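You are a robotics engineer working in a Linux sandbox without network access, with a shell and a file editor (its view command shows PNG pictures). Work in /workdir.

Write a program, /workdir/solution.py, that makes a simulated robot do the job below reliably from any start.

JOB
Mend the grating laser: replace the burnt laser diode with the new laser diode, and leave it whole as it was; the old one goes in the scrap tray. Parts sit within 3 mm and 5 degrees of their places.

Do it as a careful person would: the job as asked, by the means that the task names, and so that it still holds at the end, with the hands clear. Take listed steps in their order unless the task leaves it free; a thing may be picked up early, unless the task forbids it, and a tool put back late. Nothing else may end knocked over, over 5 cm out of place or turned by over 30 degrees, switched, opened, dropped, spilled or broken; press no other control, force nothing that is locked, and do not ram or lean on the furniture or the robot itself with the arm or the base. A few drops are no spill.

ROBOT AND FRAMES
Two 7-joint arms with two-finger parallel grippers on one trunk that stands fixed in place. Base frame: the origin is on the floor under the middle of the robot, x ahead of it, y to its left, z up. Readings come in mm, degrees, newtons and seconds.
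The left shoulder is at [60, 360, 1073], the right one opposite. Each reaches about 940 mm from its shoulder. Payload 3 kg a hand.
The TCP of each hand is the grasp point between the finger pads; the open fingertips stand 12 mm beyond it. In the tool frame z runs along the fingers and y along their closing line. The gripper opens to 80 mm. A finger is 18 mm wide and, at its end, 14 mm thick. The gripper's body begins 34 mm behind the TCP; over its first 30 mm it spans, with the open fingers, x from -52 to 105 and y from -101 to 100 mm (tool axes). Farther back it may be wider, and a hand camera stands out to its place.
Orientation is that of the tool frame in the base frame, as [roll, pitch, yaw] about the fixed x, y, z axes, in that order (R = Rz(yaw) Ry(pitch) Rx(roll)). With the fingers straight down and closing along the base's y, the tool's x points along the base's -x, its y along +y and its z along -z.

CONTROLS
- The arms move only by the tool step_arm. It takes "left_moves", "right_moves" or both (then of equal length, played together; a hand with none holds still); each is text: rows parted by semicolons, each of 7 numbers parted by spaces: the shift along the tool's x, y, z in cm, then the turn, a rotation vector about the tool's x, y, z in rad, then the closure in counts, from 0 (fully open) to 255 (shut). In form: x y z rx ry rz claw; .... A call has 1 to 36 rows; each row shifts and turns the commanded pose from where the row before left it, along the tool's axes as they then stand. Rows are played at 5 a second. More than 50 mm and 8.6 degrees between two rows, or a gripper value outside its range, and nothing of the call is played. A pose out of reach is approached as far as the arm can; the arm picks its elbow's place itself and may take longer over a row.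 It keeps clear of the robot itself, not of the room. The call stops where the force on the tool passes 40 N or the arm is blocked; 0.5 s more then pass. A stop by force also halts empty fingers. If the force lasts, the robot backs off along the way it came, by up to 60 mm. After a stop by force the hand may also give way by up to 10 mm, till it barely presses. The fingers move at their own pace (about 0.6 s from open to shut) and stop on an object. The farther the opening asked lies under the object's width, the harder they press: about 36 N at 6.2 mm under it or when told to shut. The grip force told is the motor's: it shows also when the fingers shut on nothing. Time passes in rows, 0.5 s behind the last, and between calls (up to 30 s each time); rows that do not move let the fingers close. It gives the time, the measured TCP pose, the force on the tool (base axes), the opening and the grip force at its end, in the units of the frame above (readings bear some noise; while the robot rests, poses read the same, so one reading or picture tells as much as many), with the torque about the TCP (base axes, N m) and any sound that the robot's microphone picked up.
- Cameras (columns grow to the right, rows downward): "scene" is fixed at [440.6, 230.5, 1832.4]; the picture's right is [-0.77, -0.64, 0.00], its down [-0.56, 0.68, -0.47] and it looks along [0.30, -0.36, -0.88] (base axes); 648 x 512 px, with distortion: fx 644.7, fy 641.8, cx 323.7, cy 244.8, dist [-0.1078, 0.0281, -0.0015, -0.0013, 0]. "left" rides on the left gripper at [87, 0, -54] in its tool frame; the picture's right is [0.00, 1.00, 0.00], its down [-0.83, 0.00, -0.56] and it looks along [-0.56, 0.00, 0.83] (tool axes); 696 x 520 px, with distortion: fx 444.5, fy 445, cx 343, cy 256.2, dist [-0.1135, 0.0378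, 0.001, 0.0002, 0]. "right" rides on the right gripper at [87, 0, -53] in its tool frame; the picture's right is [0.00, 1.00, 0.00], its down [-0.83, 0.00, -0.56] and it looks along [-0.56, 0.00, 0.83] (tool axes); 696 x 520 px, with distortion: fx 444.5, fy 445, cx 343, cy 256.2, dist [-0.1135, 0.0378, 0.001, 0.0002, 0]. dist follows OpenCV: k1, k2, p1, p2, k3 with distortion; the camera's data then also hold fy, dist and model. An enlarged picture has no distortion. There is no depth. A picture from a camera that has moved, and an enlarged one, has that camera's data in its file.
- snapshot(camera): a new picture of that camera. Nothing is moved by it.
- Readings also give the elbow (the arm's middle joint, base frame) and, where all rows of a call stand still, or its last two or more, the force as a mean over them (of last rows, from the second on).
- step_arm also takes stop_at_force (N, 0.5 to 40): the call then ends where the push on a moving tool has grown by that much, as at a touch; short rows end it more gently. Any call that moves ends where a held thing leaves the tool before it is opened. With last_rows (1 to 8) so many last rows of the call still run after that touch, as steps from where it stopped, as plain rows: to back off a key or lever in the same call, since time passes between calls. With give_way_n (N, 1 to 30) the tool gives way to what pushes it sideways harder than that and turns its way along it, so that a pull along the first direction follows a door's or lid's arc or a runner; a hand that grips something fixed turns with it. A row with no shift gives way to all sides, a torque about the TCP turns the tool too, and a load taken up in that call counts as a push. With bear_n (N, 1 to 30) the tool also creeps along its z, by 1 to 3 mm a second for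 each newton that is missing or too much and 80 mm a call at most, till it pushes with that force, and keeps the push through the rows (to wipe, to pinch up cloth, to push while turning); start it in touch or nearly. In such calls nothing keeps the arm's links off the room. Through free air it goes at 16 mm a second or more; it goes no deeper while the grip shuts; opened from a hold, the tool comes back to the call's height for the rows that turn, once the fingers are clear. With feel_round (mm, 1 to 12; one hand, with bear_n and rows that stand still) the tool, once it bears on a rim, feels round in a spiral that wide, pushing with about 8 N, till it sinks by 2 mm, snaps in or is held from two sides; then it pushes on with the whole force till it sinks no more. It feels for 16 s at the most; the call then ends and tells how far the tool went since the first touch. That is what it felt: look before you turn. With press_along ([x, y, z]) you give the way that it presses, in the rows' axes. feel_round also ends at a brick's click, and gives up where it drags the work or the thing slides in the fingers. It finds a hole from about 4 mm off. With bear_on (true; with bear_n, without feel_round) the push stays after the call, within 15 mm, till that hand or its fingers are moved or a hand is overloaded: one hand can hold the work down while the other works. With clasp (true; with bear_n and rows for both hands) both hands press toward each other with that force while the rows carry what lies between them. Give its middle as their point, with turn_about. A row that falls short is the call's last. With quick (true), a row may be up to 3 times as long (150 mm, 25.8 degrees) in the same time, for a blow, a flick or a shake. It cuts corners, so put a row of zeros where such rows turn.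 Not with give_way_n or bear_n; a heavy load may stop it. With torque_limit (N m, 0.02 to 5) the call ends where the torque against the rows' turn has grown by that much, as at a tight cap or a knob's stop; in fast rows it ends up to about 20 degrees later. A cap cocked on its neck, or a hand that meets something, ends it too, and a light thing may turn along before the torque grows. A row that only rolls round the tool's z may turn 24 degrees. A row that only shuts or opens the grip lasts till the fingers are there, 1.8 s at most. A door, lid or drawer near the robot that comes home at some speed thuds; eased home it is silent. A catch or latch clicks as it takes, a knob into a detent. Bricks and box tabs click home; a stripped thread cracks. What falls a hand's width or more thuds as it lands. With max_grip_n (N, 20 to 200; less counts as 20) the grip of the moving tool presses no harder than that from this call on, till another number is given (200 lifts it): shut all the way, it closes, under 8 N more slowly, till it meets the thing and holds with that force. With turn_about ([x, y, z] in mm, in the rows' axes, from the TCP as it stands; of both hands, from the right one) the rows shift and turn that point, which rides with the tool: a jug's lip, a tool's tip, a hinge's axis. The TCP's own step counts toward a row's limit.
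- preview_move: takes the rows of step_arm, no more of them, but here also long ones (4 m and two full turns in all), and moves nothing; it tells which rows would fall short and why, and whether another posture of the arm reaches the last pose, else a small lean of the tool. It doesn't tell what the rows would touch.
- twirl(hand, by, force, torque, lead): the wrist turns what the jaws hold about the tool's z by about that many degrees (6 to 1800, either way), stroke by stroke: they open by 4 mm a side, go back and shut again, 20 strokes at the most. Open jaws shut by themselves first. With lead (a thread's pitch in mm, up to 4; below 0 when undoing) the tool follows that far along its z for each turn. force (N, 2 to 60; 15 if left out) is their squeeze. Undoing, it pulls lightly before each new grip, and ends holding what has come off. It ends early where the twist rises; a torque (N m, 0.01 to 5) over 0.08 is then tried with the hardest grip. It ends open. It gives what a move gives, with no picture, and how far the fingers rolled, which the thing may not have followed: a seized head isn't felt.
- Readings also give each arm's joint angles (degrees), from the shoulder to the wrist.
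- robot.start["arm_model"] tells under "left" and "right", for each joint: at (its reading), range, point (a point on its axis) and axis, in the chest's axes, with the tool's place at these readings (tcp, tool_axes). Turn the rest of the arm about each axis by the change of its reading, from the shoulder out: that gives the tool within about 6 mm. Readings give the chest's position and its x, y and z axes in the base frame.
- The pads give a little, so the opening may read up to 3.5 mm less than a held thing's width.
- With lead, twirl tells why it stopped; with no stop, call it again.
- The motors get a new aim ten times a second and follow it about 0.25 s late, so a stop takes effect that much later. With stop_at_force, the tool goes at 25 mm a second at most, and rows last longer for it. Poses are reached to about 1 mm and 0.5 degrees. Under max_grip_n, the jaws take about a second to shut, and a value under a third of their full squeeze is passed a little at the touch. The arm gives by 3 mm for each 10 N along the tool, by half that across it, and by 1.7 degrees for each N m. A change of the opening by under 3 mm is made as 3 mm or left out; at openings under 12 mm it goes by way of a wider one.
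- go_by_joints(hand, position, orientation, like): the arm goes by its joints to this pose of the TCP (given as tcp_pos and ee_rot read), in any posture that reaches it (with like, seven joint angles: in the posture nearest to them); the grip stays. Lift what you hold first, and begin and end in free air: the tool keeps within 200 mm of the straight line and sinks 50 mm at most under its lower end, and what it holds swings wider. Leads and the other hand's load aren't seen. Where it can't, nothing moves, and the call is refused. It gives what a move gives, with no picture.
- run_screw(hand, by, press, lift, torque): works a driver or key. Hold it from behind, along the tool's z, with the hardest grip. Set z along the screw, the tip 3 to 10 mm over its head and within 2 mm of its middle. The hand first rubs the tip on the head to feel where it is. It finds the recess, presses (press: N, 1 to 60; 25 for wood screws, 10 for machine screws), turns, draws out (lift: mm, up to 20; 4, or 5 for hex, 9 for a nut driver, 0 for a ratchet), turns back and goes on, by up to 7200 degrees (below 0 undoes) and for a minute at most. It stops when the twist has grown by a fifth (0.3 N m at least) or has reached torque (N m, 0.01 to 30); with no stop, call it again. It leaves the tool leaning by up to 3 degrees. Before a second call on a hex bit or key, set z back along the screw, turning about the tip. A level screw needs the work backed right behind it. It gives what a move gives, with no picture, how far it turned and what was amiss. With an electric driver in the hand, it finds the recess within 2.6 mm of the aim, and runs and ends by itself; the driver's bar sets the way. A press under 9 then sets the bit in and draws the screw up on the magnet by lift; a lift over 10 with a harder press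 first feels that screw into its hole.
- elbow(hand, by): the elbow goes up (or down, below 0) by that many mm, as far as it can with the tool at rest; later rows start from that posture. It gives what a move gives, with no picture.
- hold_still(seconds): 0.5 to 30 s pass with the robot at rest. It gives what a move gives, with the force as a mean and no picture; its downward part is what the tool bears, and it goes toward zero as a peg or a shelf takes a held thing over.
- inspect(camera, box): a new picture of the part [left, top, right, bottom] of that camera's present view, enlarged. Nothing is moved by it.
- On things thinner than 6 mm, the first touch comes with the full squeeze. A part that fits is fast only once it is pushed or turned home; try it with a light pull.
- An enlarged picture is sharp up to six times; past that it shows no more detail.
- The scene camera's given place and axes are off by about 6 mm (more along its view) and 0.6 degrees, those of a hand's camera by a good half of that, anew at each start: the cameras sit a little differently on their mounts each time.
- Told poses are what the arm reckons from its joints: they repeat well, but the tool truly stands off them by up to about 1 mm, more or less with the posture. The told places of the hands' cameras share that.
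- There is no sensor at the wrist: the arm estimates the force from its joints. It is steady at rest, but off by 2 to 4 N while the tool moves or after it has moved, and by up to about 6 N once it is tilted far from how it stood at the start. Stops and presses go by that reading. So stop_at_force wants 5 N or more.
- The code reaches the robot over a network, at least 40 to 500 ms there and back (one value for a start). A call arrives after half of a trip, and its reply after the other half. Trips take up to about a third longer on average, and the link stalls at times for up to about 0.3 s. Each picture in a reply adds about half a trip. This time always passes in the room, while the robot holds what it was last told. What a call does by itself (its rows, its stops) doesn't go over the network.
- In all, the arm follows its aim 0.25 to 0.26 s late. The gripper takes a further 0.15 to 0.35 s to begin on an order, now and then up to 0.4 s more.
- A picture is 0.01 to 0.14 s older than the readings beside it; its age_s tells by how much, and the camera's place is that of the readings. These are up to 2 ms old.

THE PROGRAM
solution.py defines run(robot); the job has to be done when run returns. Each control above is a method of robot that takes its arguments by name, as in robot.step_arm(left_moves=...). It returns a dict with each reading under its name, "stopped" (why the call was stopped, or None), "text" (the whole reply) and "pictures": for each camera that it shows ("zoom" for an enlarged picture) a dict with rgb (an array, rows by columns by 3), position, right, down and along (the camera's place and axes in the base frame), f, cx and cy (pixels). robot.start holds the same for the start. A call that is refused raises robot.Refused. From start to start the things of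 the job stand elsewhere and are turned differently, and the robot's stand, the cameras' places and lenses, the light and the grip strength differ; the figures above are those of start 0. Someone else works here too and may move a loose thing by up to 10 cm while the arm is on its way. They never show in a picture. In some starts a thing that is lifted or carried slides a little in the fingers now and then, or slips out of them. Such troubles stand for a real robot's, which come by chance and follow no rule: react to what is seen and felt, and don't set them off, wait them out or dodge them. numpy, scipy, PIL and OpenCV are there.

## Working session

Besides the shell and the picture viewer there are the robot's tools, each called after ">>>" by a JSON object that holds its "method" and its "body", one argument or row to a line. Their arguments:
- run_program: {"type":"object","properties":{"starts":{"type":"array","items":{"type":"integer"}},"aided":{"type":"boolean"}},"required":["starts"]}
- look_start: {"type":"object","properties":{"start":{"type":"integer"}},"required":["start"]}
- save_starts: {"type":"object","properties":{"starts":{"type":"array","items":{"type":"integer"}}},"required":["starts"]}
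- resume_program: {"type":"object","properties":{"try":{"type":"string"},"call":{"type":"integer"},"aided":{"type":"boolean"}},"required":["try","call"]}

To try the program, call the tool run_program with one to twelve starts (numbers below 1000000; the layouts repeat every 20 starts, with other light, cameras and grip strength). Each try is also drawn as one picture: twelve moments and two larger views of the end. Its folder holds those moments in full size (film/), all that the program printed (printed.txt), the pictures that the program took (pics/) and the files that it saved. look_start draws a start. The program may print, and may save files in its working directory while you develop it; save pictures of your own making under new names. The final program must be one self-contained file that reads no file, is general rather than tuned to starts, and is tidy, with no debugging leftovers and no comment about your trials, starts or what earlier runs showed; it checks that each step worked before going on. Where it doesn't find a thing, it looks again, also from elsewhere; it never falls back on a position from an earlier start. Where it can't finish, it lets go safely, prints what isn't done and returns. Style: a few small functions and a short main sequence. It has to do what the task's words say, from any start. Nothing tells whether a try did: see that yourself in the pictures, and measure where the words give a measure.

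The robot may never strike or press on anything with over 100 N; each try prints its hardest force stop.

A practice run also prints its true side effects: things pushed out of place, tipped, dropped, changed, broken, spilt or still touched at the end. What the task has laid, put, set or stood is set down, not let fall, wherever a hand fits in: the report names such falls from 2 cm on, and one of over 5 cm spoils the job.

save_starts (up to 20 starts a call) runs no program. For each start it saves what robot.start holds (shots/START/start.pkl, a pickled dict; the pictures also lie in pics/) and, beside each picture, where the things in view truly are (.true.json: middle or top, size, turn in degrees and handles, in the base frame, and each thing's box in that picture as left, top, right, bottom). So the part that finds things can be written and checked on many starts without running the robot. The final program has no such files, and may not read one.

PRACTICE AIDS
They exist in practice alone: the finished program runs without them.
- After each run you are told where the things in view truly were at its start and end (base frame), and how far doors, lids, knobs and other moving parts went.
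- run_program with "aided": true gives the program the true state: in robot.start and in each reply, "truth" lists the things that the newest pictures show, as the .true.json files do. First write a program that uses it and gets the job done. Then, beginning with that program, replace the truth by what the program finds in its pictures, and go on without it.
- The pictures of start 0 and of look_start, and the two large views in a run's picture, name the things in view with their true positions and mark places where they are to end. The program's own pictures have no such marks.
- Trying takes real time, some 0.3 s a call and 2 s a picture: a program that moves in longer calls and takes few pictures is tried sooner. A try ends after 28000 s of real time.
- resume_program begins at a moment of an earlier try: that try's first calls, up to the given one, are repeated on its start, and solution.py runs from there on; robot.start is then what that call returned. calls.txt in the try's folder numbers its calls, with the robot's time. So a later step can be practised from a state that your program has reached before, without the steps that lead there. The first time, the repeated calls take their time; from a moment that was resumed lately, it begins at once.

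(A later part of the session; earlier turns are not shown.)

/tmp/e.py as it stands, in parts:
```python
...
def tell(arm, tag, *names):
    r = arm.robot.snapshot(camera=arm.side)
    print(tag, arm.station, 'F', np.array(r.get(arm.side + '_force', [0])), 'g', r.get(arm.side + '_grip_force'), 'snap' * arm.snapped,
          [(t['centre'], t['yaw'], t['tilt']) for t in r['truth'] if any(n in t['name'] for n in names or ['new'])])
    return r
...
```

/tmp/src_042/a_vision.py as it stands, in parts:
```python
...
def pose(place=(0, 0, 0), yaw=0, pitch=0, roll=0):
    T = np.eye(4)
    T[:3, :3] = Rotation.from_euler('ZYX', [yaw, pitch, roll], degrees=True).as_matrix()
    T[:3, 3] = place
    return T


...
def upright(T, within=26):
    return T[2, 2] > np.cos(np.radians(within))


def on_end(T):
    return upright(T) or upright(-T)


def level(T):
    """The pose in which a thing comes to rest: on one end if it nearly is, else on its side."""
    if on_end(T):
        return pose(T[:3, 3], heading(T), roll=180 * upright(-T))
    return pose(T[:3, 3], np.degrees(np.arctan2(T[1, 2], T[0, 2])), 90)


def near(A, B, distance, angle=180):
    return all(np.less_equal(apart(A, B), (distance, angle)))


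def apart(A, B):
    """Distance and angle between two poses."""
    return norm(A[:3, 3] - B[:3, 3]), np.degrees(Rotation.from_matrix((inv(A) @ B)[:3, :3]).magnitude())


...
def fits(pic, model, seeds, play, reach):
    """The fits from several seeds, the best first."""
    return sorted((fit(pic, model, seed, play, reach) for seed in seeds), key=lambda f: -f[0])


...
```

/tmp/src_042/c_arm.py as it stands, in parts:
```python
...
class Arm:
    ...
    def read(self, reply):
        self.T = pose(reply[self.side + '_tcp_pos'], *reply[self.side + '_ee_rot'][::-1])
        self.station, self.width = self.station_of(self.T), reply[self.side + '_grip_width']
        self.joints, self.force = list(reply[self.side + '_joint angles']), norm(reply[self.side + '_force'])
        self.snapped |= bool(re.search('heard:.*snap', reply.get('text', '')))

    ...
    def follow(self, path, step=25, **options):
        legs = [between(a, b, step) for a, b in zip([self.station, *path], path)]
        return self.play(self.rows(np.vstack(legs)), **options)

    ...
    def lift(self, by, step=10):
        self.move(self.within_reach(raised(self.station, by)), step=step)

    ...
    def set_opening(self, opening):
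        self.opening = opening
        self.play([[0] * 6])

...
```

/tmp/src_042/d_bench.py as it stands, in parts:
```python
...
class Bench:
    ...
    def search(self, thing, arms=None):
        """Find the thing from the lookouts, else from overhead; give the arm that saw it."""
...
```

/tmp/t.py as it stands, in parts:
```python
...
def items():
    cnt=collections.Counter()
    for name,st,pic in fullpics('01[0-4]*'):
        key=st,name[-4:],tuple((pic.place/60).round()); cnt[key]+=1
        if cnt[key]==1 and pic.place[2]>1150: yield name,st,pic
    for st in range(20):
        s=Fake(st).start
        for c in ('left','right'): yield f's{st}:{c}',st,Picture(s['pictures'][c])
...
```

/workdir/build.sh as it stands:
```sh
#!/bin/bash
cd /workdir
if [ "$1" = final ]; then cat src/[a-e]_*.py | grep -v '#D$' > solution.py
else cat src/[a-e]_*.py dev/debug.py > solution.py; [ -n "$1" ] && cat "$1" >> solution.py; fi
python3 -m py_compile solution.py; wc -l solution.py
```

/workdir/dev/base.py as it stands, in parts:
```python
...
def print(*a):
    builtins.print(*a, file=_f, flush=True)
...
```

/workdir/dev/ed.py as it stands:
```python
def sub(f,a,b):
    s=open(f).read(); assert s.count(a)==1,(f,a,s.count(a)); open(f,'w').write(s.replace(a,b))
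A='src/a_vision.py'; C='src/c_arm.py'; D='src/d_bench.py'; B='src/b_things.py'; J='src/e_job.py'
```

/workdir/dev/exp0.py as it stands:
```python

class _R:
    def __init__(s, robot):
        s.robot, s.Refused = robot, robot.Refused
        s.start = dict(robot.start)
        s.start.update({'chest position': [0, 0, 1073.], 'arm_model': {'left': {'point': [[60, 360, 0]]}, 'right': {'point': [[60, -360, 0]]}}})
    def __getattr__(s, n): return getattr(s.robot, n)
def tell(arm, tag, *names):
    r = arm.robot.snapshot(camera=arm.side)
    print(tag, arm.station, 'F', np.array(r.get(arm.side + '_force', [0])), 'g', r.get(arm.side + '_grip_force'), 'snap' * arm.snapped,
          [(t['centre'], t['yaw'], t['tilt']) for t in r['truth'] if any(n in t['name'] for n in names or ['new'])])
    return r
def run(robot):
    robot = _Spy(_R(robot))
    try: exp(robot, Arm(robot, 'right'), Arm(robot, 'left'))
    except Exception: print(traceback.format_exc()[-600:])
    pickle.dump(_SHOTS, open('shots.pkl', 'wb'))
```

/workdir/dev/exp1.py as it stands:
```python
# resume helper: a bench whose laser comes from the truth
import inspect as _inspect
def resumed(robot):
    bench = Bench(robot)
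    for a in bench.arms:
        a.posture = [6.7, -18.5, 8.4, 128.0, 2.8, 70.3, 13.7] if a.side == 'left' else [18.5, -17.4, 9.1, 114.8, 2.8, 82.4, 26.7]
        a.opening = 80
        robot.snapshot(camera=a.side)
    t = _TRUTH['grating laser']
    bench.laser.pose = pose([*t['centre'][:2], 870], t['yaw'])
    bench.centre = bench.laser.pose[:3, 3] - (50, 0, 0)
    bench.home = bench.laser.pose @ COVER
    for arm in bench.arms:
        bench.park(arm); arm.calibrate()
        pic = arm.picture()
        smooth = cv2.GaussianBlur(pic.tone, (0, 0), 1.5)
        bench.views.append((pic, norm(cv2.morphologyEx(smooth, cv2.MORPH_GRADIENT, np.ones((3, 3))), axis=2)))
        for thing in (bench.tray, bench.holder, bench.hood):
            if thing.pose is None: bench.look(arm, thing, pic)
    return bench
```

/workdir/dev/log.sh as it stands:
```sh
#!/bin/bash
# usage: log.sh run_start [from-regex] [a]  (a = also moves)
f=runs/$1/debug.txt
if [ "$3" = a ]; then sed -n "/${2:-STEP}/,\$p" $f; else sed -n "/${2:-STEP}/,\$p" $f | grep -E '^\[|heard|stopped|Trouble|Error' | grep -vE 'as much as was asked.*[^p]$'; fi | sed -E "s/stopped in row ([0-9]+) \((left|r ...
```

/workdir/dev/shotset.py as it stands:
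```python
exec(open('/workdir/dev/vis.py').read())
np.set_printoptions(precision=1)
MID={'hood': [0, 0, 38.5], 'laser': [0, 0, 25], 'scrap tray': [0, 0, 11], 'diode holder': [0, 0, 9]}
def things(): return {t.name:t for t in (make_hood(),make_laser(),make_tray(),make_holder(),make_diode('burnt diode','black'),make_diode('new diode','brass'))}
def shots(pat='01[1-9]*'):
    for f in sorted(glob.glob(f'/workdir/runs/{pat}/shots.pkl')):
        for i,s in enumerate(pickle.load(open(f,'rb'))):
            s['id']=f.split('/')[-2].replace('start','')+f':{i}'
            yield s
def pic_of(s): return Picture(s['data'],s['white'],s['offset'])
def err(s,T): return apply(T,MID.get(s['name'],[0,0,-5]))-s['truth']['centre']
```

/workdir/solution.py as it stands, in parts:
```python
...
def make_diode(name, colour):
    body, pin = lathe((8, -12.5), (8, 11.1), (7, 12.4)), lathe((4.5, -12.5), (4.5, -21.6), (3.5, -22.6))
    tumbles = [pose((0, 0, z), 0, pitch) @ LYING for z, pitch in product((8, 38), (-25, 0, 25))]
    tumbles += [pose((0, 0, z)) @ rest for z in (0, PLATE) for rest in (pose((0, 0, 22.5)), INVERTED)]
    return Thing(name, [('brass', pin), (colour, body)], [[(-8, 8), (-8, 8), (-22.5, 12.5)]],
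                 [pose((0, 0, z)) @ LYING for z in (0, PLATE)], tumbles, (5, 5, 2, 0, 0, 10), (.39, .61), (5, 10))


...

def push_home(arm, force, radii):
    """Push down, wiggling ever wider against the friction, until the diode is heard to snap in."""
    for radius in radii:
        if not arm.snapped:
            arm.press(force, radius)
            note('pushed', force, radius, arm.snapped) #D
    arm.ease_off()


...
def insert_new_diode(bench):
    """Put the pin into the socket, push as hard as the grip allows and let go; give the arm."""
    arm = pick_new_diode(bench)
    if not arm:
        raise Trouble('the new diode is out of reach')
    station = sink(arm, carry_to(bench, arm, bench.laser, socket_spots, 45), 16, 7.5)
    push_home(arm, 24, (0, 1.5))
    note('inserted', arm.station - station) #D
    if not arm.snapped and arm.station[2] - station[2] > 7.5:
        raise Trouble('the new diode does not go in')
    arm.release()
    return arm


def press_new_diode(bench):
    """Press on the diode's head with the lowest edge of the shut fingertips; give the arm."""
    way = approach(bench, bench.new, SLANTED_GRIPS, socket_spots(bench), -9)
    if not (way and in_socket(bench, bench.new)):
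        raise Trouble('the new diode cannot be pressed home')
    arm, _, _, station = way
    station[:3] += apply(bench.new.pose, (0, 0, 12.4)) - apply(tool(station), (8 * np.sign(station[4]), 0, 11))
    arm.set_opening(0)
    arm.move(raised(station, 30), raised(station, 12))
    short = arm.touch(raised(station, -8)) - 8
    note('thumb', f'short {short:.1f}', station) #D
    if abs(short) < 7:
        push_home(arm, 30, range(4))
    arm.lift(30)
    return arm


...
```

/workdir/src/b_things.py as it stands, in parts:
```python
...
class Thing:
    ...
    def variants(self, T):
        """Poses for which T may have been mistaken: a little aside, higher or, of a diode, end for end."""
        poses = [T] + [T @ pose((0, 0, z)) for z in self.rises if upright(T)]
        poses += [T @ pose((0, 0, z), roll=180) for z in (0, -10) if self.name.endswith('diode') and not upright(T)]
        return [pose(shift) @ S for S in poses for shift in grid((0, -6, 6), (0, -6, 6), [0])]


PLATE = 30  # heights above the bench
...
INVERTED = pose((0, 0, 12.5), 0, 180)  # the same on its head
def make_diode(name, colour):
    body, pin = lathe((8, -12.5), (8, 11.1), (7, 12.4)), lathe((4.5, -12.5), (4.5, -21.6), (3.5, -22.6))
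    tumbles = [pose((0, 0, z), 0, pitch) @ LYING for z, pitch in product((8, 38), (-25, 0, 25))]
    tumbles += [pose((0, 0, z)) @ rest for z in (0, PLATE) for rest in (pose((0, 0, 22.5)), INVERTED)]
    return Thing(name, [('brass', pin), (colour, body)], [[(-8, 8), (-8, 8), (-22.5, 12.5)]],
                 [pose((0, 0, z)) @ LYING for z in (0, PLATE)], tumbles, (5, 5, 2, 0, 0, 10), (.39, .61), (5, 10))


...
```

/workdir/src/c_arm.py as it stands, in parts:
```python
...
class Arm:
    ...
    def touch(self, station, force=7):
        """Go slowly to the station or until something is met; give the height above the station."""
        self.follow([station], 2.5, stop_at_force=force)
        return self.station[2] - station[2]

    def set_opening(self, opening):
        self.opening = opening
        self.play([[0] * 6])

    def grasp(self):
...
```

>>> {"method": "resume_program", "body": {
  "try": "032_start113",
  "call": 139,
  "aided": true
}}

```text
start 113: the program ran to its end; ended at 638 s after 139 calls; force stops 0; side effects: none; picture: runs/044_start113/film.png
truly, at the start (base frame, mm): grating laser middle [761.0, 71.0, 895.0], turned -90.0 degrees; laser hood middle [760.0, 71.0, 932.0], turned -90.0 degrees; new laser diode middle [615.0, 124.0, 878.0], turned -37.0 degrees; ecdl scrap top [635.0, 49.0, 874.0], turned -174.0 degrees; white lint-free cloth middle [732.0, -148.0, 871.0], its own corners [[615.0, -279.0, 874.0], [854.0, -267.0, 871.0], [844.0, -25.0, 871.0], [605.0, -37.0, 871.0]], 100% lying open; diode holder middle [583.0, 151.0, 879.0], turned -70.0 degrees; ball driver middle [647.0, 363.0, 881.0], turned 80.0 degrees; scrap tray middle [635.0, 49.0, 881.0], turned -174.0 degrees; top tool cabinet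 drawer middle [732.0, -90.0, 744.0], slid to 0.0 (shut 0.0, open 445.0)
truly, at the end (base frame, mm): grating laser middle [761.0, 71.0, 895.0], turned -90.0 degrees; laser hood middle [759.0, 71.0, 932.0], turned -90.0 degrees; new laser diode middle [670.0, -47.0, 888.0], turned -97.0 degrees; burnt laser diode middle [632.0, 52.0, 882.0], turned -35.0 degrees; ecdl scrap top [635.0, 49.0, 874.0], turned -174.0 degrees; ball driver middle [647.0, 363.0, 881.0], turned 80.0 degrees; white lint-free cloth middle [731.0, -148.0, 871.0], its own corners [[616.0, -278.0, 874.0], [854.0, -265.0, 871.0], [840.0, -24.0, 871.0], [604.0, -40.0, 871.0]], 100% lying open; scrap tray middle [635.0, 49.0, 881.0], turned -174.0 degrees
truly, parts that move: top tool cabinet drawer slides from 0 (shut) to 445 (open) mm: 0 at the start, 0 to 0 on the way, 0 at the end; second tool cabinet drawer slides from 0 (shut) to 445 (open) mm: 0 at the start, 0 to 0 on the way, 0 at the end; third tool cabinet drawer slides from 0 (shut) to 445 (open) mm: 0 at the start, 0 to 0 on the way, 0 at the end
fit_new_diode: the new diode slid in the fingers
fit_new_diode: the new diode is out of reach
fit_new_diode: the new diode is out of reach
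fit_new_diode: the new diode is out of reach
fit_new_diode: the new diode is out of reach
fit_new_diode: the new diode is out of reach
False
True
```

```bash
cd /workdir; W=190 dev/log.sh 044_start113 "STEP fit" a | grep -vE "^\[[0-9]+\] (in socket)" | sed -n 1,48p | cut -c1-190
```

```text
[10] STEP fit_new_diode 0 
[12] look right laser 0.91 0.88 [762.6 71.2 868.3] yaw -89.9 ERR [1.6 0.2 -1.7] ty -90.0 s06
[14] look right new diode 0.72 0.65 [652.2 -62.3 909.7] yaw -74.5 z [0.088, 0.093, -0.992] ERR [-18.3 -13.8 26.7] ty -104.0 tilt 178 s07
 <15> l t 286.4 n 12 [511.1 540.2 1182.2] [-179.9 0.1 149.9] F [0.4 0. -1.1] w 79.9 J [8 -16 -27 117 -7 77 -46] 
 <16> r t 289.9 n 14 [652.2 -61.8 1029.1] [180. 0.1 -149.9] F [0. -0.3 0.2] w 79.9 J [19 22 9 95 -4 63 -1] 
[18] look right new diode 0.96 0.84 [669.2 -48.8 882.2] yaw -114.0 z [-0.013, 0.026, -1.0] ERR [-0.7 0.1 -0.8] ty -104.0 tilt 178 s08
[19] way new diode right 5.8 [669.2 -48.8 887.7 162. -35. 0. ] 25 39 
 <20> r t 304.5 n 27 [669.1 -49.3 947.9] [179.9 -34.9 -18. ] F [1.1 0.8 0.7] w 79.9 J [18 25 13 109 -60 36 -87] 
[22] look right new diode 1.00 1.00 [668.5 -45.9 882.7] yaw -113.9 z [-0.214, 0.148, -0.966] ERR [-0.4 2.4 -0.5] ty -104.0 tilt 178 s09
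[23] way new diode right 7.8 [668.5 -45.9 888.2 161.4 -35. 0. ] 25 39 
 <24> r t 314.8 n 1 [669. -49.3 947.9] [179.9 -34.9 -18. ] F [1.1 0.8 0.8] w 25.4 J [18 25 13 109 -60 36 -87] 
 <25> r t 316.4 n 4 [668.7 -45.3 912.1] [179.9 -35. -18.5] F [1.4 0.8 1.5] w 25.4 J [19 29 11 108 -63 34 -82] 
 <26> r t 319.1 n 10 [668.6 -46.7 888. ] [179.9 -35. -18.6] F [0.3 1.7 1.5] w 25.4 J [20 32 10 108 -66 33 -79] sf7 
 <27> r t 320.6 n 1 [668.5 -46.7 888. ] [179.9 -34.9 -18.5] F [0.2 1.6 1.5] w 21.4 J [20 32 10 108 -66 33 -79] 
 <28> r t 322.1 n 1 [668.5 -46.8 888. ] [179.9 -34.9 -18.5] F [0.2 1.6 1.6] w 18.2 J [20 32 10 108 -66 33 -79] 
 <29> r t 323.5 n 1 [668.5 -46.8 888. ] [179.9 -34.9 -18.5] F [0.2 1.6 1.5] w 15.8 J [20 32 10 108 -66 33 -79] 
 <30> r t 324.7 n 1 [668.5 -46.8 888. ] [179.9 -34.9 -18.6] F [0.2 1.6 1.5] w 15.5 J [20 32 10 108 -66 33 -79] 
[30] take new diode short -0.2 width 15.5 
 <31> r t 326.9 n 5 [668. -46.4 908.5] [-180. -34.9 -18.6] F [0.8 0.8 1.6] w 14.2 J [19 29 11 108 -64 34 -82] 
 <32> r t 328.3 n 9 [668.5 -46.6 908.1] [-180. -34.9 -18.6] F [1.4 0.5 1.7] w 14.2 J [19 29 11 108 -64 34 -82] sf6 TOUCH3 
 <33> r t 329.6 n 1 [668.5 -46.6 908. ] [-180. -34.9 -18.6] F [1.6 0.4 1.3] w 23.1 J [19 29 11 108 -64 34 -82] 
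 <34> r t 331.8 n 7 [667.5 -46.9 952.6] [-180. -34.9 -18.6] F [1.3 0.9 -1.8] w 23.1 J [18 25 13 109 -59 36 -87] 
[34] TROUBLE the new diode slid in the fingers 
 <35> r t 333.1 n 3 [667.5 -46.9 952.6] [-180. -34.9 -18.6] F [1.2 1. -1.8] w 23.1 J [18 25 13 109 -59 36 -87] 
 <36> r t 339.9 n 26 [500.9 -158.6 1199.6] [-179.9 8.2 -138.1] F [2.2 1.7 -1.1] w 79.9 J [9 -19 12 122 7 70 -23] 
[36] STEP fit_new_diode 1 
[38] look right laser 0.93 0.91 [763.5 72. 867.2] yaw -89.7 ERR [2.5 1. -2.8] ty -90.0 s10
[40] look right new diode 0.68 0.99 [663.7 -52.3 891.4] yaw 160.8 z [0.042, 0.052, -0.998] ERR [-6.5 -5.5 8.4] ty -97.0 tilt 178 s11
 <41> r t 349.8 n 15 [662.8 -52.3 1011. ] [-180. -0.1 -149.9] F [1.7 0.9 -0.1] w 79.9 J [14 26 15 92 -8 63 2] 
[43] look right new diode 0.98 0.83 [669.1 -47. 881.6] yaw -51.5 z [-0.005, 0.021, -1.0] ERR [-0.8 -0.1 -1.4] ty -97.0 tilt 178 s12
[44] way new diode right 5.8 [669.1 -47. 887.1 164.5 -35. 0. ] 25 36 
 <45> r t 364.1 n 28 [669.1 -47.3 947.1] [-179.7 -35. -15.6] F [3. -0.1 2.6] w 79.9 J [12 26 19 109 -63 35 -87] 
[47] look right new diode 1.00 1.00 [668.7 -44.2 883.4] yaw 128.5 z [0.224, -0.141, 0.964] ERR [-2.4 3.5 -9.4] ty -97.0 tilt 178 s13
[47] TROUBLE the new diode is out of reach 
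 <48> r t 377.1 n 26 [500.9 -157.5 1200.9] [-179.8 7.9 -138.2] F [1.7 1.1 0.7] w 79.9 J [3 -20 18 121 9 70 -24] 
[48] STEP fit_new_diode 2 
[50] look right laser 0.95 0.90 [764.1 72.5 867.1] yaw -89.7 ERR [3.1 1.5 -2.9] ty -90.0 s14
[52] look right new diode 0.68 0.71 [652. -60.6 910. ] yaw -83.5 z [0.095, 0.087, -0.992] ERR [-18.5 -14. 26.9] ty -97.0 tilt 178 s15
 <53> r t 386.5 n 14 [651.9 -61. 1029.5] [-180. 0. -149.8] F [2.4 -0.4 0.9] w 79.9 J [7 24 24 94 -10 64 3] 
[55] look right new diode 0.96 0.83 [669.4 -46.8 881.7] yaw 102.1 z [-0.005, 0.022, -1.0] ERR [-0.6 0.1 -1.3] ty -97.0 tilt 178 s16
[56] way new diode right 5.8 [669.4 -46.8 887.1 174.1 -35. 0. ] 25 39 
 <57> r t 401.4 n 29 [669.1 -45.9 947.9] [-179.9 -34.9 -6.1] F [-0.1 1.4 -0.3] w 79.9 J [3 26 27 111 -68 31 -93] 
[59] look right new diode 1.00 1.00 [668.2 -44.5 883.1] yaw -75.2 z [0.249, -0.096, 0.964] ERR [-3.1 3. -9.8] ty -97.0 tilt 178 s17
[59] TROUBLE the new diode is out of reach 
 <60> r t 413.3 n 28 [501.3 -158.9 1200. ] [-179.8 7.9 -137.8] F [1.3 -0.3 -0.3] w 79.9 J [-9 -21 28 121 14 71 -28] 
[60] STEP fit_new_diode 3 
[62] look right laser 0.94 0.91 [763.9 72.1 867.2] yaw -89.7 ERR [2.9 1.1 -2.8] ty -90.0 s18
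[64] look right new diode 0.70 0.61 [651.9 -61.3 910. ] yaw -111.5 z [0.102, 0.088, -0.991] ERR [-18.6 -14.7 27. ] ty -97.0 tilt 178 s19
```

```bash
cd /workdir && W=200 dev/log.sh 032_start119 "take new" a | head -14 | cut -c1-200; echo; python3 - <<'EOF'
import re,glob
# width at take and after the next lift, in all debug runs
out=[]
for f in sorted(glob.glob('runs/0[2-4]*/debug.txt')):
    L=open(f).read().split('\n')
    for i,l in enumerate(L):
        m=re.search(r'take (new diode) short \S+ width (\S+)',l)
        if m:
            w=re.search(r' w (\S+) J',L[i+1])
            g=[x for x in L[i+1:i+8] if 'grip new' in x]
            if w and abs(float(w[1])-float(m[2]))>.35: out.append((f.split('/')[1],m[2],w[1],g[0][:90] if g else ''))
for o in out: print(o)
EOF
```

```text
[109] take new diode short -0.2 width 15.0 
 <110> l t 184.6 n 5 [652.4 167.4 902.7] [179.9 -0.3 168.5] F [1. -0.3 -1.4] w 13.6 J [39 27 -22 110 14 46 -2] 
[110] carry new diode 12.8 [557.2 -39.3 882.6 24. -0. -0. ] 
 <111> l t 186.3 n 14 [622.7 103.5 920.3] [179.8 0.1 179.1] F [0. -2.7 2.9] w 0.0 J [46 24 -22 111 12 47 16] stopped in row 6 (left hand): the force on the tool passed its limit at 40 N (the readings 
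[111] TROUBLE the new diode left the fingers 
 <112> l t 187.5 n 3 [623.1 104.7 920.5] [179.9 0.1 179.1] F [1.1 -1.4 2.4] w 0.0 J [46 24 -22 111 12 47 16] 
 <113> l t 191.9 n 19 [511.3 313.7 1198.9] [179.9 7.8 138. ] F [0.1 -1.8 -0.2] w 79.9 J [41 -28 -30 125 -10 72 -27] 
[113] STEP fit_new_diode 1 
[113] in socket new diode [12.7 -150.8 -11.4] 
 <114> r t 196.5 n 20 [509.3 -146.9 1200.4] [-179.8 8.1 -138. ] F [0.4 -1.1 -0.1] w 79.9 J [17 -17 7 120 5 69 -20] 
[116] look right laser 0.94 0.87 [772.6 85.9 869. ] yaw -90.0 ERR [3.6 1.9 -1. ] ty -90.0 s31
[117] look right new diode NOT SEEN s32
[118] look right new diode 0.65 0.99 [717.3 19.1 878.4] yaw -109.7 z [-0.336, -0.942, 0.001] ERR [0.9 -0.2 0.4] ty -19.0 tilt 90 s33
[119] look right laser 0.95 0.87 [773. 86.3 868.6] yaw -89.9 ERR [4. 2.3 -1.4] ty -90.0 s34

('028_start58', '34.2', '0.0', '')
('032_start109', '0.0', '9.9', '')
('032_start110', '0.0', '10.0', '')
('032_start119', '15.0', '13.6', '')
('044_start113', '15.5', '14.2', '')
```

```bash
cd /workdir && wc -l runs/044_start113/calls.txt; sed -n '160,175p' runs/044_start113/calls.txt; head -3 runs/044_start113/calls.txt
```

```text
278 runs/044_start113/calls.txt
160 304.8 s snapshot
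161 308.2 s inspect
162 313.0 s preview_move
163 314.8 s step_arm
164 316.4 s step_arm
165 319.1 s step_arm
166 320.6 s step_arm
167 322.1 s step_arm
168 323.5 s step_arm
169 324.7 s step_arm
170 326.9 s step_arm
171 328.3 s step_arm
172 329.6 s step_arm
173 331.8 s step_arm
174 333.1 s step_arm
175 339.9 s step_arm
1 3.1 s step_arm
2 6.2 s step_arm
3 6.5 s snapshot
```

```bash
cd /workdir && cp /tmp/e1.py /tmp/e_inv.py && cat > /tmp/e1.py <<'EOF'
def exp(robot, r, l):
    r.opening = 0
    tell(r, 'start'); print(r.width)
    r.set_opening(0); tell(r, 'again'); print(r.width)
    r.set_opening(0); tell(r, 'again'); print(r.width)
    for i in range(3):
        r.lift(7); tell(r, 'lift'); print(r.width)
    r.lift(20); tell(r, 'lift'); print(r.width)
    r.robot.inspect(camera='right', box=[250, 200, 450, 350])
EOF
cat dev/exp0.py /tmp/e1.py > /tmp/e.py; ./build.sh /tmp/e.py
```

```text
1326 solution.py
```

>>> {"method": "resume_program", "body": {
  "try": "044_start113",
  "call": 169,
  "aided": true
}}

```text
start 113: the program ran to its end; ended at 336 s after 14 calls; force stops 0; side effects: ecdl diode is still touched; picture: runs/045_start113/film.png
truly, at the start (base frame, mm): grating laser middle [761.0, 71.0, 895.0], turned -90.0 degrees; laser hood middle [760.0, 71.0, 932.0], turned -90.0 degrees; new laser diode middle [615.0, 124.0, 878.0], turned -37.0 degrees; ecdl scrap top [635.0, 49.0, 874.0], turned -174.0 degrees; white lint-free cloth middle [732.0, -148.0, 871.0], its own corners [[615.0, -279.0, 874.0], [854.0, -267.0, 871.0], [844.0, -25.0, 871.0], [605.0, -37.0, 871.0]], 100% lying open; diode holder middle [583.0, 151.0, 879.0], turned -70.0 degrees; ball driver middle [647.0, 363.0, 881.0], turned 80.0 degrees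; scrap tray middle [635.0, 49.0, 881.0], turned -174.0 degrees; top tool cabinet drawer middle [732.0, -90.0, 744.0], slid to 0.0 (shut 0.0, open 445.0)
truly, at the end (base frame, mm): grating laser middle [761.0, 71.0, 895.0], turned -90.0 degrees; laser hood middle [775.0, -139.0, 909.0], turned -89.0 degrees; new laser diode middle [671.0, -47.0, 929.0], turned -103.0 degrees; burnt laser diode middle [632.0, 52.0, 882.0], turned -35.0 degrees; ecdl scrap top [635.0, 49.0, 874.0], turned -174.0 degrees; scrap tray middle [635.0, 49.0, 881.0], turned -174.0 degrees; white lint-free cloth middle [730.0, -149.0, 871.0], its own corners [[616.0, -280.0, 874.0], [854.0, -266.0, 871.0], [839.0, -24.0, 871.0], [602.0, -44.0, 871.0]], 100% lying open; top tool cabinet drawer middle [732.0, -90.0, 744.0], slid to 0.0 (shut 0.0, open 445.0); diode holder middle [583.0, 151.0, 879.0], turned -70.0 degrees; laser leaflet middle [967.0, -33.0, 1003.0], turned -90.0 degrees; second tool cabinet drawer middle [732.0, -90.0, 609.0], slid to 0.0 (shut 0.0, open 445.0); ball driver middle [647.0, 363.0, 881.0], turned 80.0 degrees
truly, parts that move: top tool cabinet drawer slides from 0 (shut) to 445 (open) mm: 0 at the start, 0 to 0 on the way, 0 at the end; second tool cabinet drawer slides from 0 (shut) to 445 (open) mm: 0 at the start, 0 to 0 on the way, 0 at the end; third tool cabinet drawer slides from 0 (shut) to 445 (open) mm: 0 at the start, 0 to 0 on the way, 0 at the end
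start [668.4 -46.8 888.3 161.4 -34.9   0.1] F [0] g None  [([670.0, -48.0, 888.0], -103.0, 179)]
15.5
again [668.4 -46.8 888.3 161.5 -34.9   0.1] F [0] g None  [([670.0, -48.0, 888.0], -103.0, 179)]
15.5
again [668.4 -46.8 888.3 161.5 -34.9   0.1] F [0] g None  [([670.0, -48.0, 888.0], -103.0, 179)]
15.5
lift [668.4 -46.6 894.9 161.5 -34.9   0.1] F [0] g None  [([670.0, -47.0, 895.0], -103.0, 179)]
15.5
lift [668.7 -46.6 902.4 161.4 -35.   -0. ] F [0] g None  [([670.0, -47.0, 902.0], -103.0, 179)]
15.5
lift [668.7 -46.6 908.5 161.5 -35.    0.1] F [0] g None  [([670.0, -47.0, 908.0], -103.0, 179)]
15.5
lift [668.8 -46.9 929.2 161.5 -35.    0.1] F [0] g None  [([671.0, -47.0, 929.0], -103.0, 179)]
15.5
```

```bash
cd /workdir && python3 - <<'EOF'
exec(open('dev/ed.py').read())
sub(C,'''        """Go slowly to the station or until something is met; give the height above the station."""
        self.follow([station], 2.5, stop_at_force=force)
        return self.station[2] - station[2]
''','''        """Go slowly to the station or until something is met; give the height above the station.
        A stop right at the start may be only the joints' friction."""
        start = self.T
        self.follow([station], 2.5, stop_at_force=force)
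        if near(self.T, start, 2):
            self.follow([station], 2.5, stop_at_force=force + 3)
        return self.station[2] - station[2]
''')
sub(B,'''if self.name.endswith('diode') and not upright(T)]''','''if self.name.endswith('diode') and not on_end(T)]''')
sub(B,'''    tumbles += [pose((0, 0, z)) @ rest for z in (0, PLATE) for rest in (pose((0, 0, 22.5)), INVERTED)]
''','''    tumbles += [pose((0, 0, z)) @ INVERTED for z in (0, PLATE)]
''')
EOF
cat dev/exp0.py dev/exp1.py /tmp/e_inv.py > /tmp/e.py; ./build.sh /tmp/e.py
```

```text
1348 solution.py
```

>>> {"method": "resume_program", "body": {
  "try": "032_start113",
  "call": 139,
  "aided": true
}}

```text
start 113: the program ran to its end; ended at 558 s after 136 calls; force stops 1, the hardest at 40 N; side effects: none; picture: runs/046_start113/film.png
truly, at the start (base frame, mm): grating laser middle [761.0, 71.0, 895.0], turned -90.0 degrees; laser hood middle [760.0, 71.0, 932.0], turned -90.0 degrees; new laser diode middle [615.0, 124.0, 878.0], turned -37.0 degrees; ecdl scrap top [635.0, 49.0, 874.0], turned -174.0 degrees; white lint-free cloth middle [732.0, -148.0, 871.0], its own corners [[615.0, -279.0, 874.0], [854.0, -267.0, 871.0], [844.0, -25.0, 871.0], [605.0, -37.0, 871.0]], 100% lying open; diode holder middle [583.0, 151.0, 879.0], turned -70.0 degrees; ball driver middle [647.0, 363.0, 881.0], turned 80.0 degrees; scrap tray middle [635.0, 49.0, 881.0], turned -174.0 degrees; top tool cabinet drawer middle [732.0, -90.0, 744.0], slid to 0.0 (shut 0.0, open 445.0)
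truly, at the end (base frame, mm): grating laser middle [761.0, 71.0, 895.0], turned -90.0 degrees; laser hood middle [760.0, 71.0, 932.0], turned -90.0 degrees; new laser diode middle [761.0, 101.0, 924.0], turned 99.0 degrees; burnt laser diode middle [632.0, 52.0, 882.0], turned -35.0 degrees; ecdl scrap top [635.0, 49.0, 874.0], turned -174.0 degrees; ball driver middle [647.0, 363.0, 881.0], turned 80.0 degrees; white lint-free cloth middle [730.0, -149.0, 871.0], its own corners [[616.0, -280.0, 874.0], [854.0, -265.0, 871.0], [839.0, -25.0, 871.0], [603.0, -42.0, 871.0]], 100% lying open; scrap tray middle [635.0, 49.0, 881.0], turned -174.0 degrees
truly, parts that move: top tool cabinet drawer slides from 0 (shut) to 445 (open) mm: 0 at the start, 0 to 0 on the way, 0 at the end; second tool cabinet drawer slides from 0 (shut) to 445 (open) mm: 0 at the start, 0 to 0 on the way, 0 at the end; third tool cabinet drawer slides from 0 (shut) to 445 (open) mm: 0 at the start, 0 to 0 on the way, 0 at the end
fit_new_diode: the new diode is not where it was seen
True
True
```

```bash
cd /workdir; W=185 dev/log.sh 046_start113 "STEP fit" | grep -vE "^\[[0-9]+\] (in socket)" | grep -vE "look \w+ (laser|scrap|diode holder)" | sed -n 1,50p | cut -c1-185; grep "passed its limit" runs/046_start113/debug.txt | cut -c1-330
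```

```text
[10] STEP fit_new_diode 0 
[14] look right new diode 0.72 0.62 [652.3 -62.5 909.7] yaw -176.5 z [0.094, 0.089, -0.992] ERR [-18.2 -13.9 26.6] ty -104.0 tilt 178 s07
[18] look right new diode 0.96 0.84 [669.4 -48.6 881.6] yaw -101.9 z [-0.014, 0.026, -1.0] ERR [-0.6 0.3 -1.4] ty -104.0 tilt 178 s08
[19] way new diode right 5.8 [669.4 -48.6 887.1 174.1 -35. 0. ] 25 39 
[22] look right new diode 0.65 0.62 [670.9 -46.8 884.1] yaw -102.4 z [-0.064, 0.042, -0.997] ERR [1.3 2. 1.1] ty -104.0 tilt 178 s09
[23] way new diode right 7.8 [670.9 -46.8 889.6 173.5 -35. 0. ] 25 44 
[30] take new diode short 0.5 width 15.8 
[31] carry new diode 7.9 [593.6 -74.2 887. 108. 22. 0. ] 
[34] grip new diode 0.71 [-0.3 -1.1 -0.2] yaw 0.0 z [-0.015, 0.001, 1.0] ERR [1.7 -0.4 0. ] ty -167.0 tilt 123 s10
[36] lay new diode short -1.0 
[39] way new diode right 8.7 [590.8 -64.4 889.8 107.9 -46. 0. ] 25 7 
[43] look right new diode 0.85 0.98 [593.5 -68.6 880.2] yaw 109.9 z [-0.341, 0.94, 0.0] ERR [1.2 -0.3 2.2] ty -160.0 tilt 90 s11
[45] way new diode right 9.8 [591.8 -63.9 887.6 109.9 -46. 0. ] 25 7 
 <51> r t 360.3 n 1 [592. -64. 887.7] [179.7 -45.8 -69.8] F [1.9 2.9 0.8] w 14.9 J [29 35 14 100 -52 76 -41] stopped in row 1 (right hand): the held thing left the tool; the commanded p
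[52] take new diode short 0.3 width 14.9 
[53] carry new diode 12.3 [755. 101.9 931.7 -5.9 44. 0. ] 
[56] grip new diode 0.88 [1. 0.2 -0.6] yaw -0.0 z [-0.007, -0.004, 1.0] ERR [-1.9 0.6 -1.4] ty 100.0 s12
[60] sink new diode short 7.7 [0.1 -0.1 7.7 0.2 -0. -0.3] 
[62] felt [-2.1 0.8 2.3 0.7 0.5 -0.8] 
[63] pushed 24 0 False 
[64] pushed 24 1.5 False 
[65] inserted [-2.1 0.7 -1.8 0.4 0.3 -0.6] 
[69] way new diode right 13.0 [750.1 103. 930.6 -5.4 44. 0. ] 25 80 
[73] look right new diode 0.49 0.39 [760.2 103.5 932.3] yaw -6.1 ERR [-0.8 0.5 -1.7] ty 99.0 tilt 5 s14
[74] look right new diode 0.31 0.30 [734.8 107.5 927.6] yaw -6.7 ERR [-26.2 4.5 -6.4] ty 99.0 tilt 5 s15
[74] look right new diode NOT SEEN s16
[75] look right new diode 0.55 0.40 [895.1 88.7 911.7] yaw -69.3 z [0.353, -0.936, 0.0] ERR [132.3 -9.6 -17.3] ty 99.0 tilt 5 s17
[76] look right new diode 0.52 0.40 [889.1 87.8 905.4] yaw -104.1 z [-0.244, -0.97, 0.0] ERR [129.3 -10.3 -23.6] ty 99.0 tilt 5 s18
[77] look right new diode 0.52 0.35 [877. 98.9 908.1] yaw 57.0 z [0.544, 0.839, 0.0] ERR [113.3 -8.3 -20.9] ty 99.0 tilt 5 s19
[77] look right new diode NOT SEEN s20
[77] TROUBLE the new diode is not where it was seen 
[78] STEP fit_new_diode 1 
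[82] look right new diode 0.57 0.54 [758.1 99.8 935.7] yaw -90.0 ERR [-2.9 -3.2 1.7] ty 99.0 tilt 5 s22
[84] way new diode left 10.1 [752.7 104.7 940.7 -42. 44. 0. ] 25 88 
[88] look left new diode 0.53 0.41 [760.2 102.2 932.6] yaw -89.0 ERR [-0.8 -0.8 -1.4] ty 99.0 tilt 5 s24
[90] way new diode left 13.8 [754.7 107. 937.6 -41. 44. 0. ] 25 87 
[93] thumb short 2.8 [758.8 103.4 958.5 -41. 44. 0. ] 
 <94> l t 463.9 n 9 [759.3 101.9 956.1] [-179.5 45.1 139. ] F [0.3 0.8 -0.3] w 0.0 J [19 32 5 101 71 12 -85] {'bear_n': 30} stopped in row 6 (left hand): the force on the tool passed it
[94] pushed 30 0 True 
[98] look left new diode 0.74 0.63 [760.6 100.6 927.5] yaw -84.9 ERR [-0.4 -0.4 -1.5] ty 99.0 tilt 1 s26
[99] STEP close_laser 0 
[104] look right hood 0.93 0.74 [777.3 -139.4 867.3] yaw -88.4 z [0.022, -0.006, 1.0] ERR [3.2 -0.6 -3.2] ty -89.0 s28
[112] way hood right 2.0 [779. -139.9 942.2 1.4 28.7 0.5] 66 24 
[116] look right hood 0.63 0.63 [774.4 -138.4 868.3] yaw -88.8 z [0.001, 0.002, 1.0] ERR [-0.6 0.7 -2.2] ty -89.0 s31
[119] way hood right 5.6 [774.5 -138.2 943.2 1.3 30. -0.2] 66 26 
[126] take hood short -0.7 width 52.1 
[127] carry hood 13.1 [759.6 71. 968.1 0.8 30. 0. ] 
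[129] grip hood 0.45 [-0.3 1. 1. ] yaw -0.2 z [-0.0, -0.031, 1.0] ERR [-1. -0.1 -0.8] ty -89.0 s32
[131] sink hood short 0.1 [-0.9 0.6 0.1 -0.2 0.4 -0. ] 
[134] look right hood 0.55 0.58 [759.8 71.8 892. ] yaw -89.3 z [-0.006, -0.002, 1.0] ERR [-0.4 0.8 -1.5] ty -90.0 s33
    <94> l t 463.9 n 9 [759.3 101.9 956.1] [-179.5   45.1  139. ] F [ 0.3  0.8 -0.3] w 0.0 J [ 19  32   5 101  71  12 -85] {'bear_n': 30} stopped in row 6 (left hand): the force on the tool passed its limit at 40 N (the readings are from after the stop); the commanded pose is now the measured one heard: snap
```

```bash
cd /workdir && export OMP_NUM_THREADS=1 OPENBLAS_NUM_THREADS=1 && grep -E "thumb|pushed" runs/041_start111/debug.txt | cut -c1-100; cat > /tmp/tp.py <<'EOF'
exec(open('/workdir/dev/shotset.py').read())
TH=things(); res={}
for s in shots(sys.argv[1]):
    if 'diode' not in s['name'] or 'holder' in s['name'] or s['T'] is None or not s['truth'] or "'look'" not in s['note']: continue
    th=TH[s['name']]; pic=pic_of(s); good=norm(err(s,s['T']))<7
    kind=('up' if upright(s['T']) else 'inv' if on_end(s['T']) else 'lying') if good else 'false'
    row=[]
    for tp in (0,2):
        sh,T=fits(pic,th.model,th.variants(level(s['T']))[::3],np.array([5,5,2,tp,tp,10]),3)[0]
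        row+=[sh,norm(err(s,T)[:2]),abs(err(s,T)[2]),apart(T,level(T))[1]]
    res.setdefault((s['name'],kind),[]).append(row)
    if kind=='up' and row[0]<.5 or kind=='false' and row[4]>.55: print(s['id'],kind,np.round(row,2).tolist(),s['truth']['tilt'])
np.set_printoptions(precision=2)
for k,v in sorted(res.items()): v=np.array(v); print(k,len(v),'mean',v.mean(0),'max',v.max(0),'minshare',v.min(0)[[0,4]])
EOF
(python3 /tmp/tp.py '04[26]*' > /tmp/o1 2>&1 & python3 /tmp/tp.py '032*' > /tmp/o2 2>&1; wait); cat /tmp/o1 /tmp/o2
```

```text
[33] thumb short 2.4 [767.4  39.9 958.6 -38.3  44.    0. ] 
[34] pushed 30 0 True 
042_112:23 false [0.65, 10.76, 0.02, 0.0, 0.63, 1.68, 0.51, 1.26] 90
042_117:22 false [0.71, 10.86, 0.39, 0.0, 0.71, 10.78, 0.56, 0.25] 90
046_113:14 up [0.4, 0.76, 1.77, 0.0, 0.68, 1.54, 1.52, 4.28] 5
046_113:24 up [0.41, 1.13, 1.46, 0.0, 0.71, 1.81, 0.94, 3.73] 5
('burnt diode', 'false') 2 mean [ 0.68 10.81  0.21  0.    0.67  6.23  0.53  0.75] max [ 0.71 10.86  0.39  0.    0.71 10.78  0.56  1.26] minshare [0.65 0.63]
('burnt diode', 'lying') 8 mean [0.68 2.4  0.78 0.   0.68 1.21 0.86 0.39] max [ 0.77 10.9   1.54  0.    0.76  2.08  1.59  0.91] minshare [0.6  0.59]
('burnt diode', 'up') 20 mean [0.66 1.96 1.23 0.   0.66 1.9  1.21 0.44] max [0.73 5.27 4.23 0.   0.72 5.23 3.58 1.53] minshare [0.6 0.6]
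('new diode', 'false') 9 mean [ 0.4  89.52 20.17  0.    0.4  88.3  20.08  0.99] max [  0.47 130.82  30.38   0.     0.43 130.48  30.39   3.35] minshare [0.31 0.35]
('new diode', 'inv') 2 mean [0.6  1.48 1.35 0.   0.78 1.4  0.94 2.37] max [0.64 2.4  1.36 0.   0.84 2.1  1.22 3.17] minshare [0.57 0.72]
('new diode', 'lying') 52 mean [0.95 1.6  0.94 0.   0.95 1.6  0.93 0.2 ] max [1.   5.35 3.42 0.   1.   6.62 3.24 0.72] minshare [0.77 0.77]
('new diode', 'up') 17 mean [0.59 1.15 1.34 0.   0.65 1.16 1.16 1.22] max [0.7  4.12 2.53 0.   0.81 2.47 2.51 4.28] minshare [0.4  0.52]
032_109:7 false [0.68, 114.34, 33.24, 0.0, 0.67, 114.34, 33.16, 0.46] 89
032_110:50 false [0.72, 1.43, 0.98, 0.0, 0.75, 4.7, 4.91, 1.32] 2
032_110:52 up [0.48, 2.51, 7.35, 0.0, 0.49, 2.05, 3.4, 0.61] 2
032_112:16 false [0.6, 7.34, 4.78, 0.0, 0.64, 8.29, 5.38, 0.69] 0
032_113:39 false [0.67, 6.23, 5.57, 0.0, 0.68, 6.67, 6.1, 0.05] 178
032_116:7 false [0.7, 95.63, 32.05, 0.0, 0.7, 95.62, 32.09, 0.19] 90
032_117:27 false [0.74, 11.29, 0.5, 0.0, 0.71, 11.25, 0.7, 0.4] 90
032_138:37 up [0.5, 2.92, 0.83, 0.0, 0.49, 1.15, 9.1, 0.98] 3
('burnt diode', 'false') 2 mean [0.67 9.32 2.64 0.   0.68 9.77 3.04 0.54] max [ 0.74 11.29  4.78  0.    0.71 11.25  5.38  0.69] minshare [0.6  0.64]
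('burnt diode', 'lying') 11 mean [0.67 1.02 0.99 0.   0.68 1.03 0.96 0.5 ] max [0.78 1.71 2.12 0.   0.78 1.83 2.24 1.42] minshare [0.6 0.6]
('burnt diode', 'up') 23 mean [0.65 1.94 1.32 0.   0.66 2.3  1.55 0.26] max [0.73 5.15 5.06 0.   0.73 5.71 5.13 0.75] minshare [0.58 0.58]
('new diode', 'false') 41 mean [ 0.41 22.98 24.42  0.    0.41 22.79 24.52  0.25] max [  0.72 114.34  47.04   0.     0.75 114.34  47.06   1.32] minshare [0.23 0.24]
('new diode', 'inv') 10 mean [0.76 1.05 1.35 0.   0.9  1.09 1.34 2.08] max [0.99 2.58 3.89 0.   1.   2.13 3.33 7.35] minshare [0.62 0.82]
('new diode', 'lying') 70 mean [0.96 1.51 0.87 0.   0.96 1.51 0.87 0.18] max [1.   5.82 3.81 0.   1.   5.82 3.79 0.64] minshare [0.76 0.75]
('new diode', 'up') 14 mean [0.61 1.53 1.35 0.   0.63 1.34 1.63 1.05] max [0.69 2.94 7.35 0.   0.82 2.81 9.1  3.18] minshare [0.48 0.49]
```

```bash
cd /workdir && python3 - <<'EOF'
exec(open('dev/ed.py').read())
sub(B,'tumbles, (5, 5, 2, 0, 0, 10), (.39, .61), (5, 10))','tumbles, (5, 5, 2, 2, 2, 10), (.39, .61), (5, 10))')
sub(J,'''def push_home(arm, force, radii):
    """Push down, wiggling ever wider against the friction, until the diode is heard to snap in."""
    for radius in radii:
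''','''def push_home(arm, forces, radii):
    """Push down, wiggling ever wider against the friction, until the diode is heard to snap in."""
    for force, radius in zip(forces, radii):
''')
sub(J,'push_home(arm, 24, (0, 1.5))','push_home(arm, (24, 24), (0, 1.5))')
sub(J,'push_home(arm, 30, range(4))','push_home(arm, (18, 25, 30, 30, 30, 30), (0, 0, 0, 1, 2, 3))')
EOF
./build.sh; awk 'length>130' solution.py | head -3 | cut -c1-80
```

```text
1304 solution.py
_NAMES = {'hood': 'laser hood', 'laser': 'grating laser', 'scrap tray': 'scrap t
            mid = {'hood': [0, 0, 38.5], 'laser': [0, 0, 25], 'scrap tray': [0, 
        _SHOTS.append(dict(call=_N[0], data=pic.data, white=pic.white, offset=pi
```

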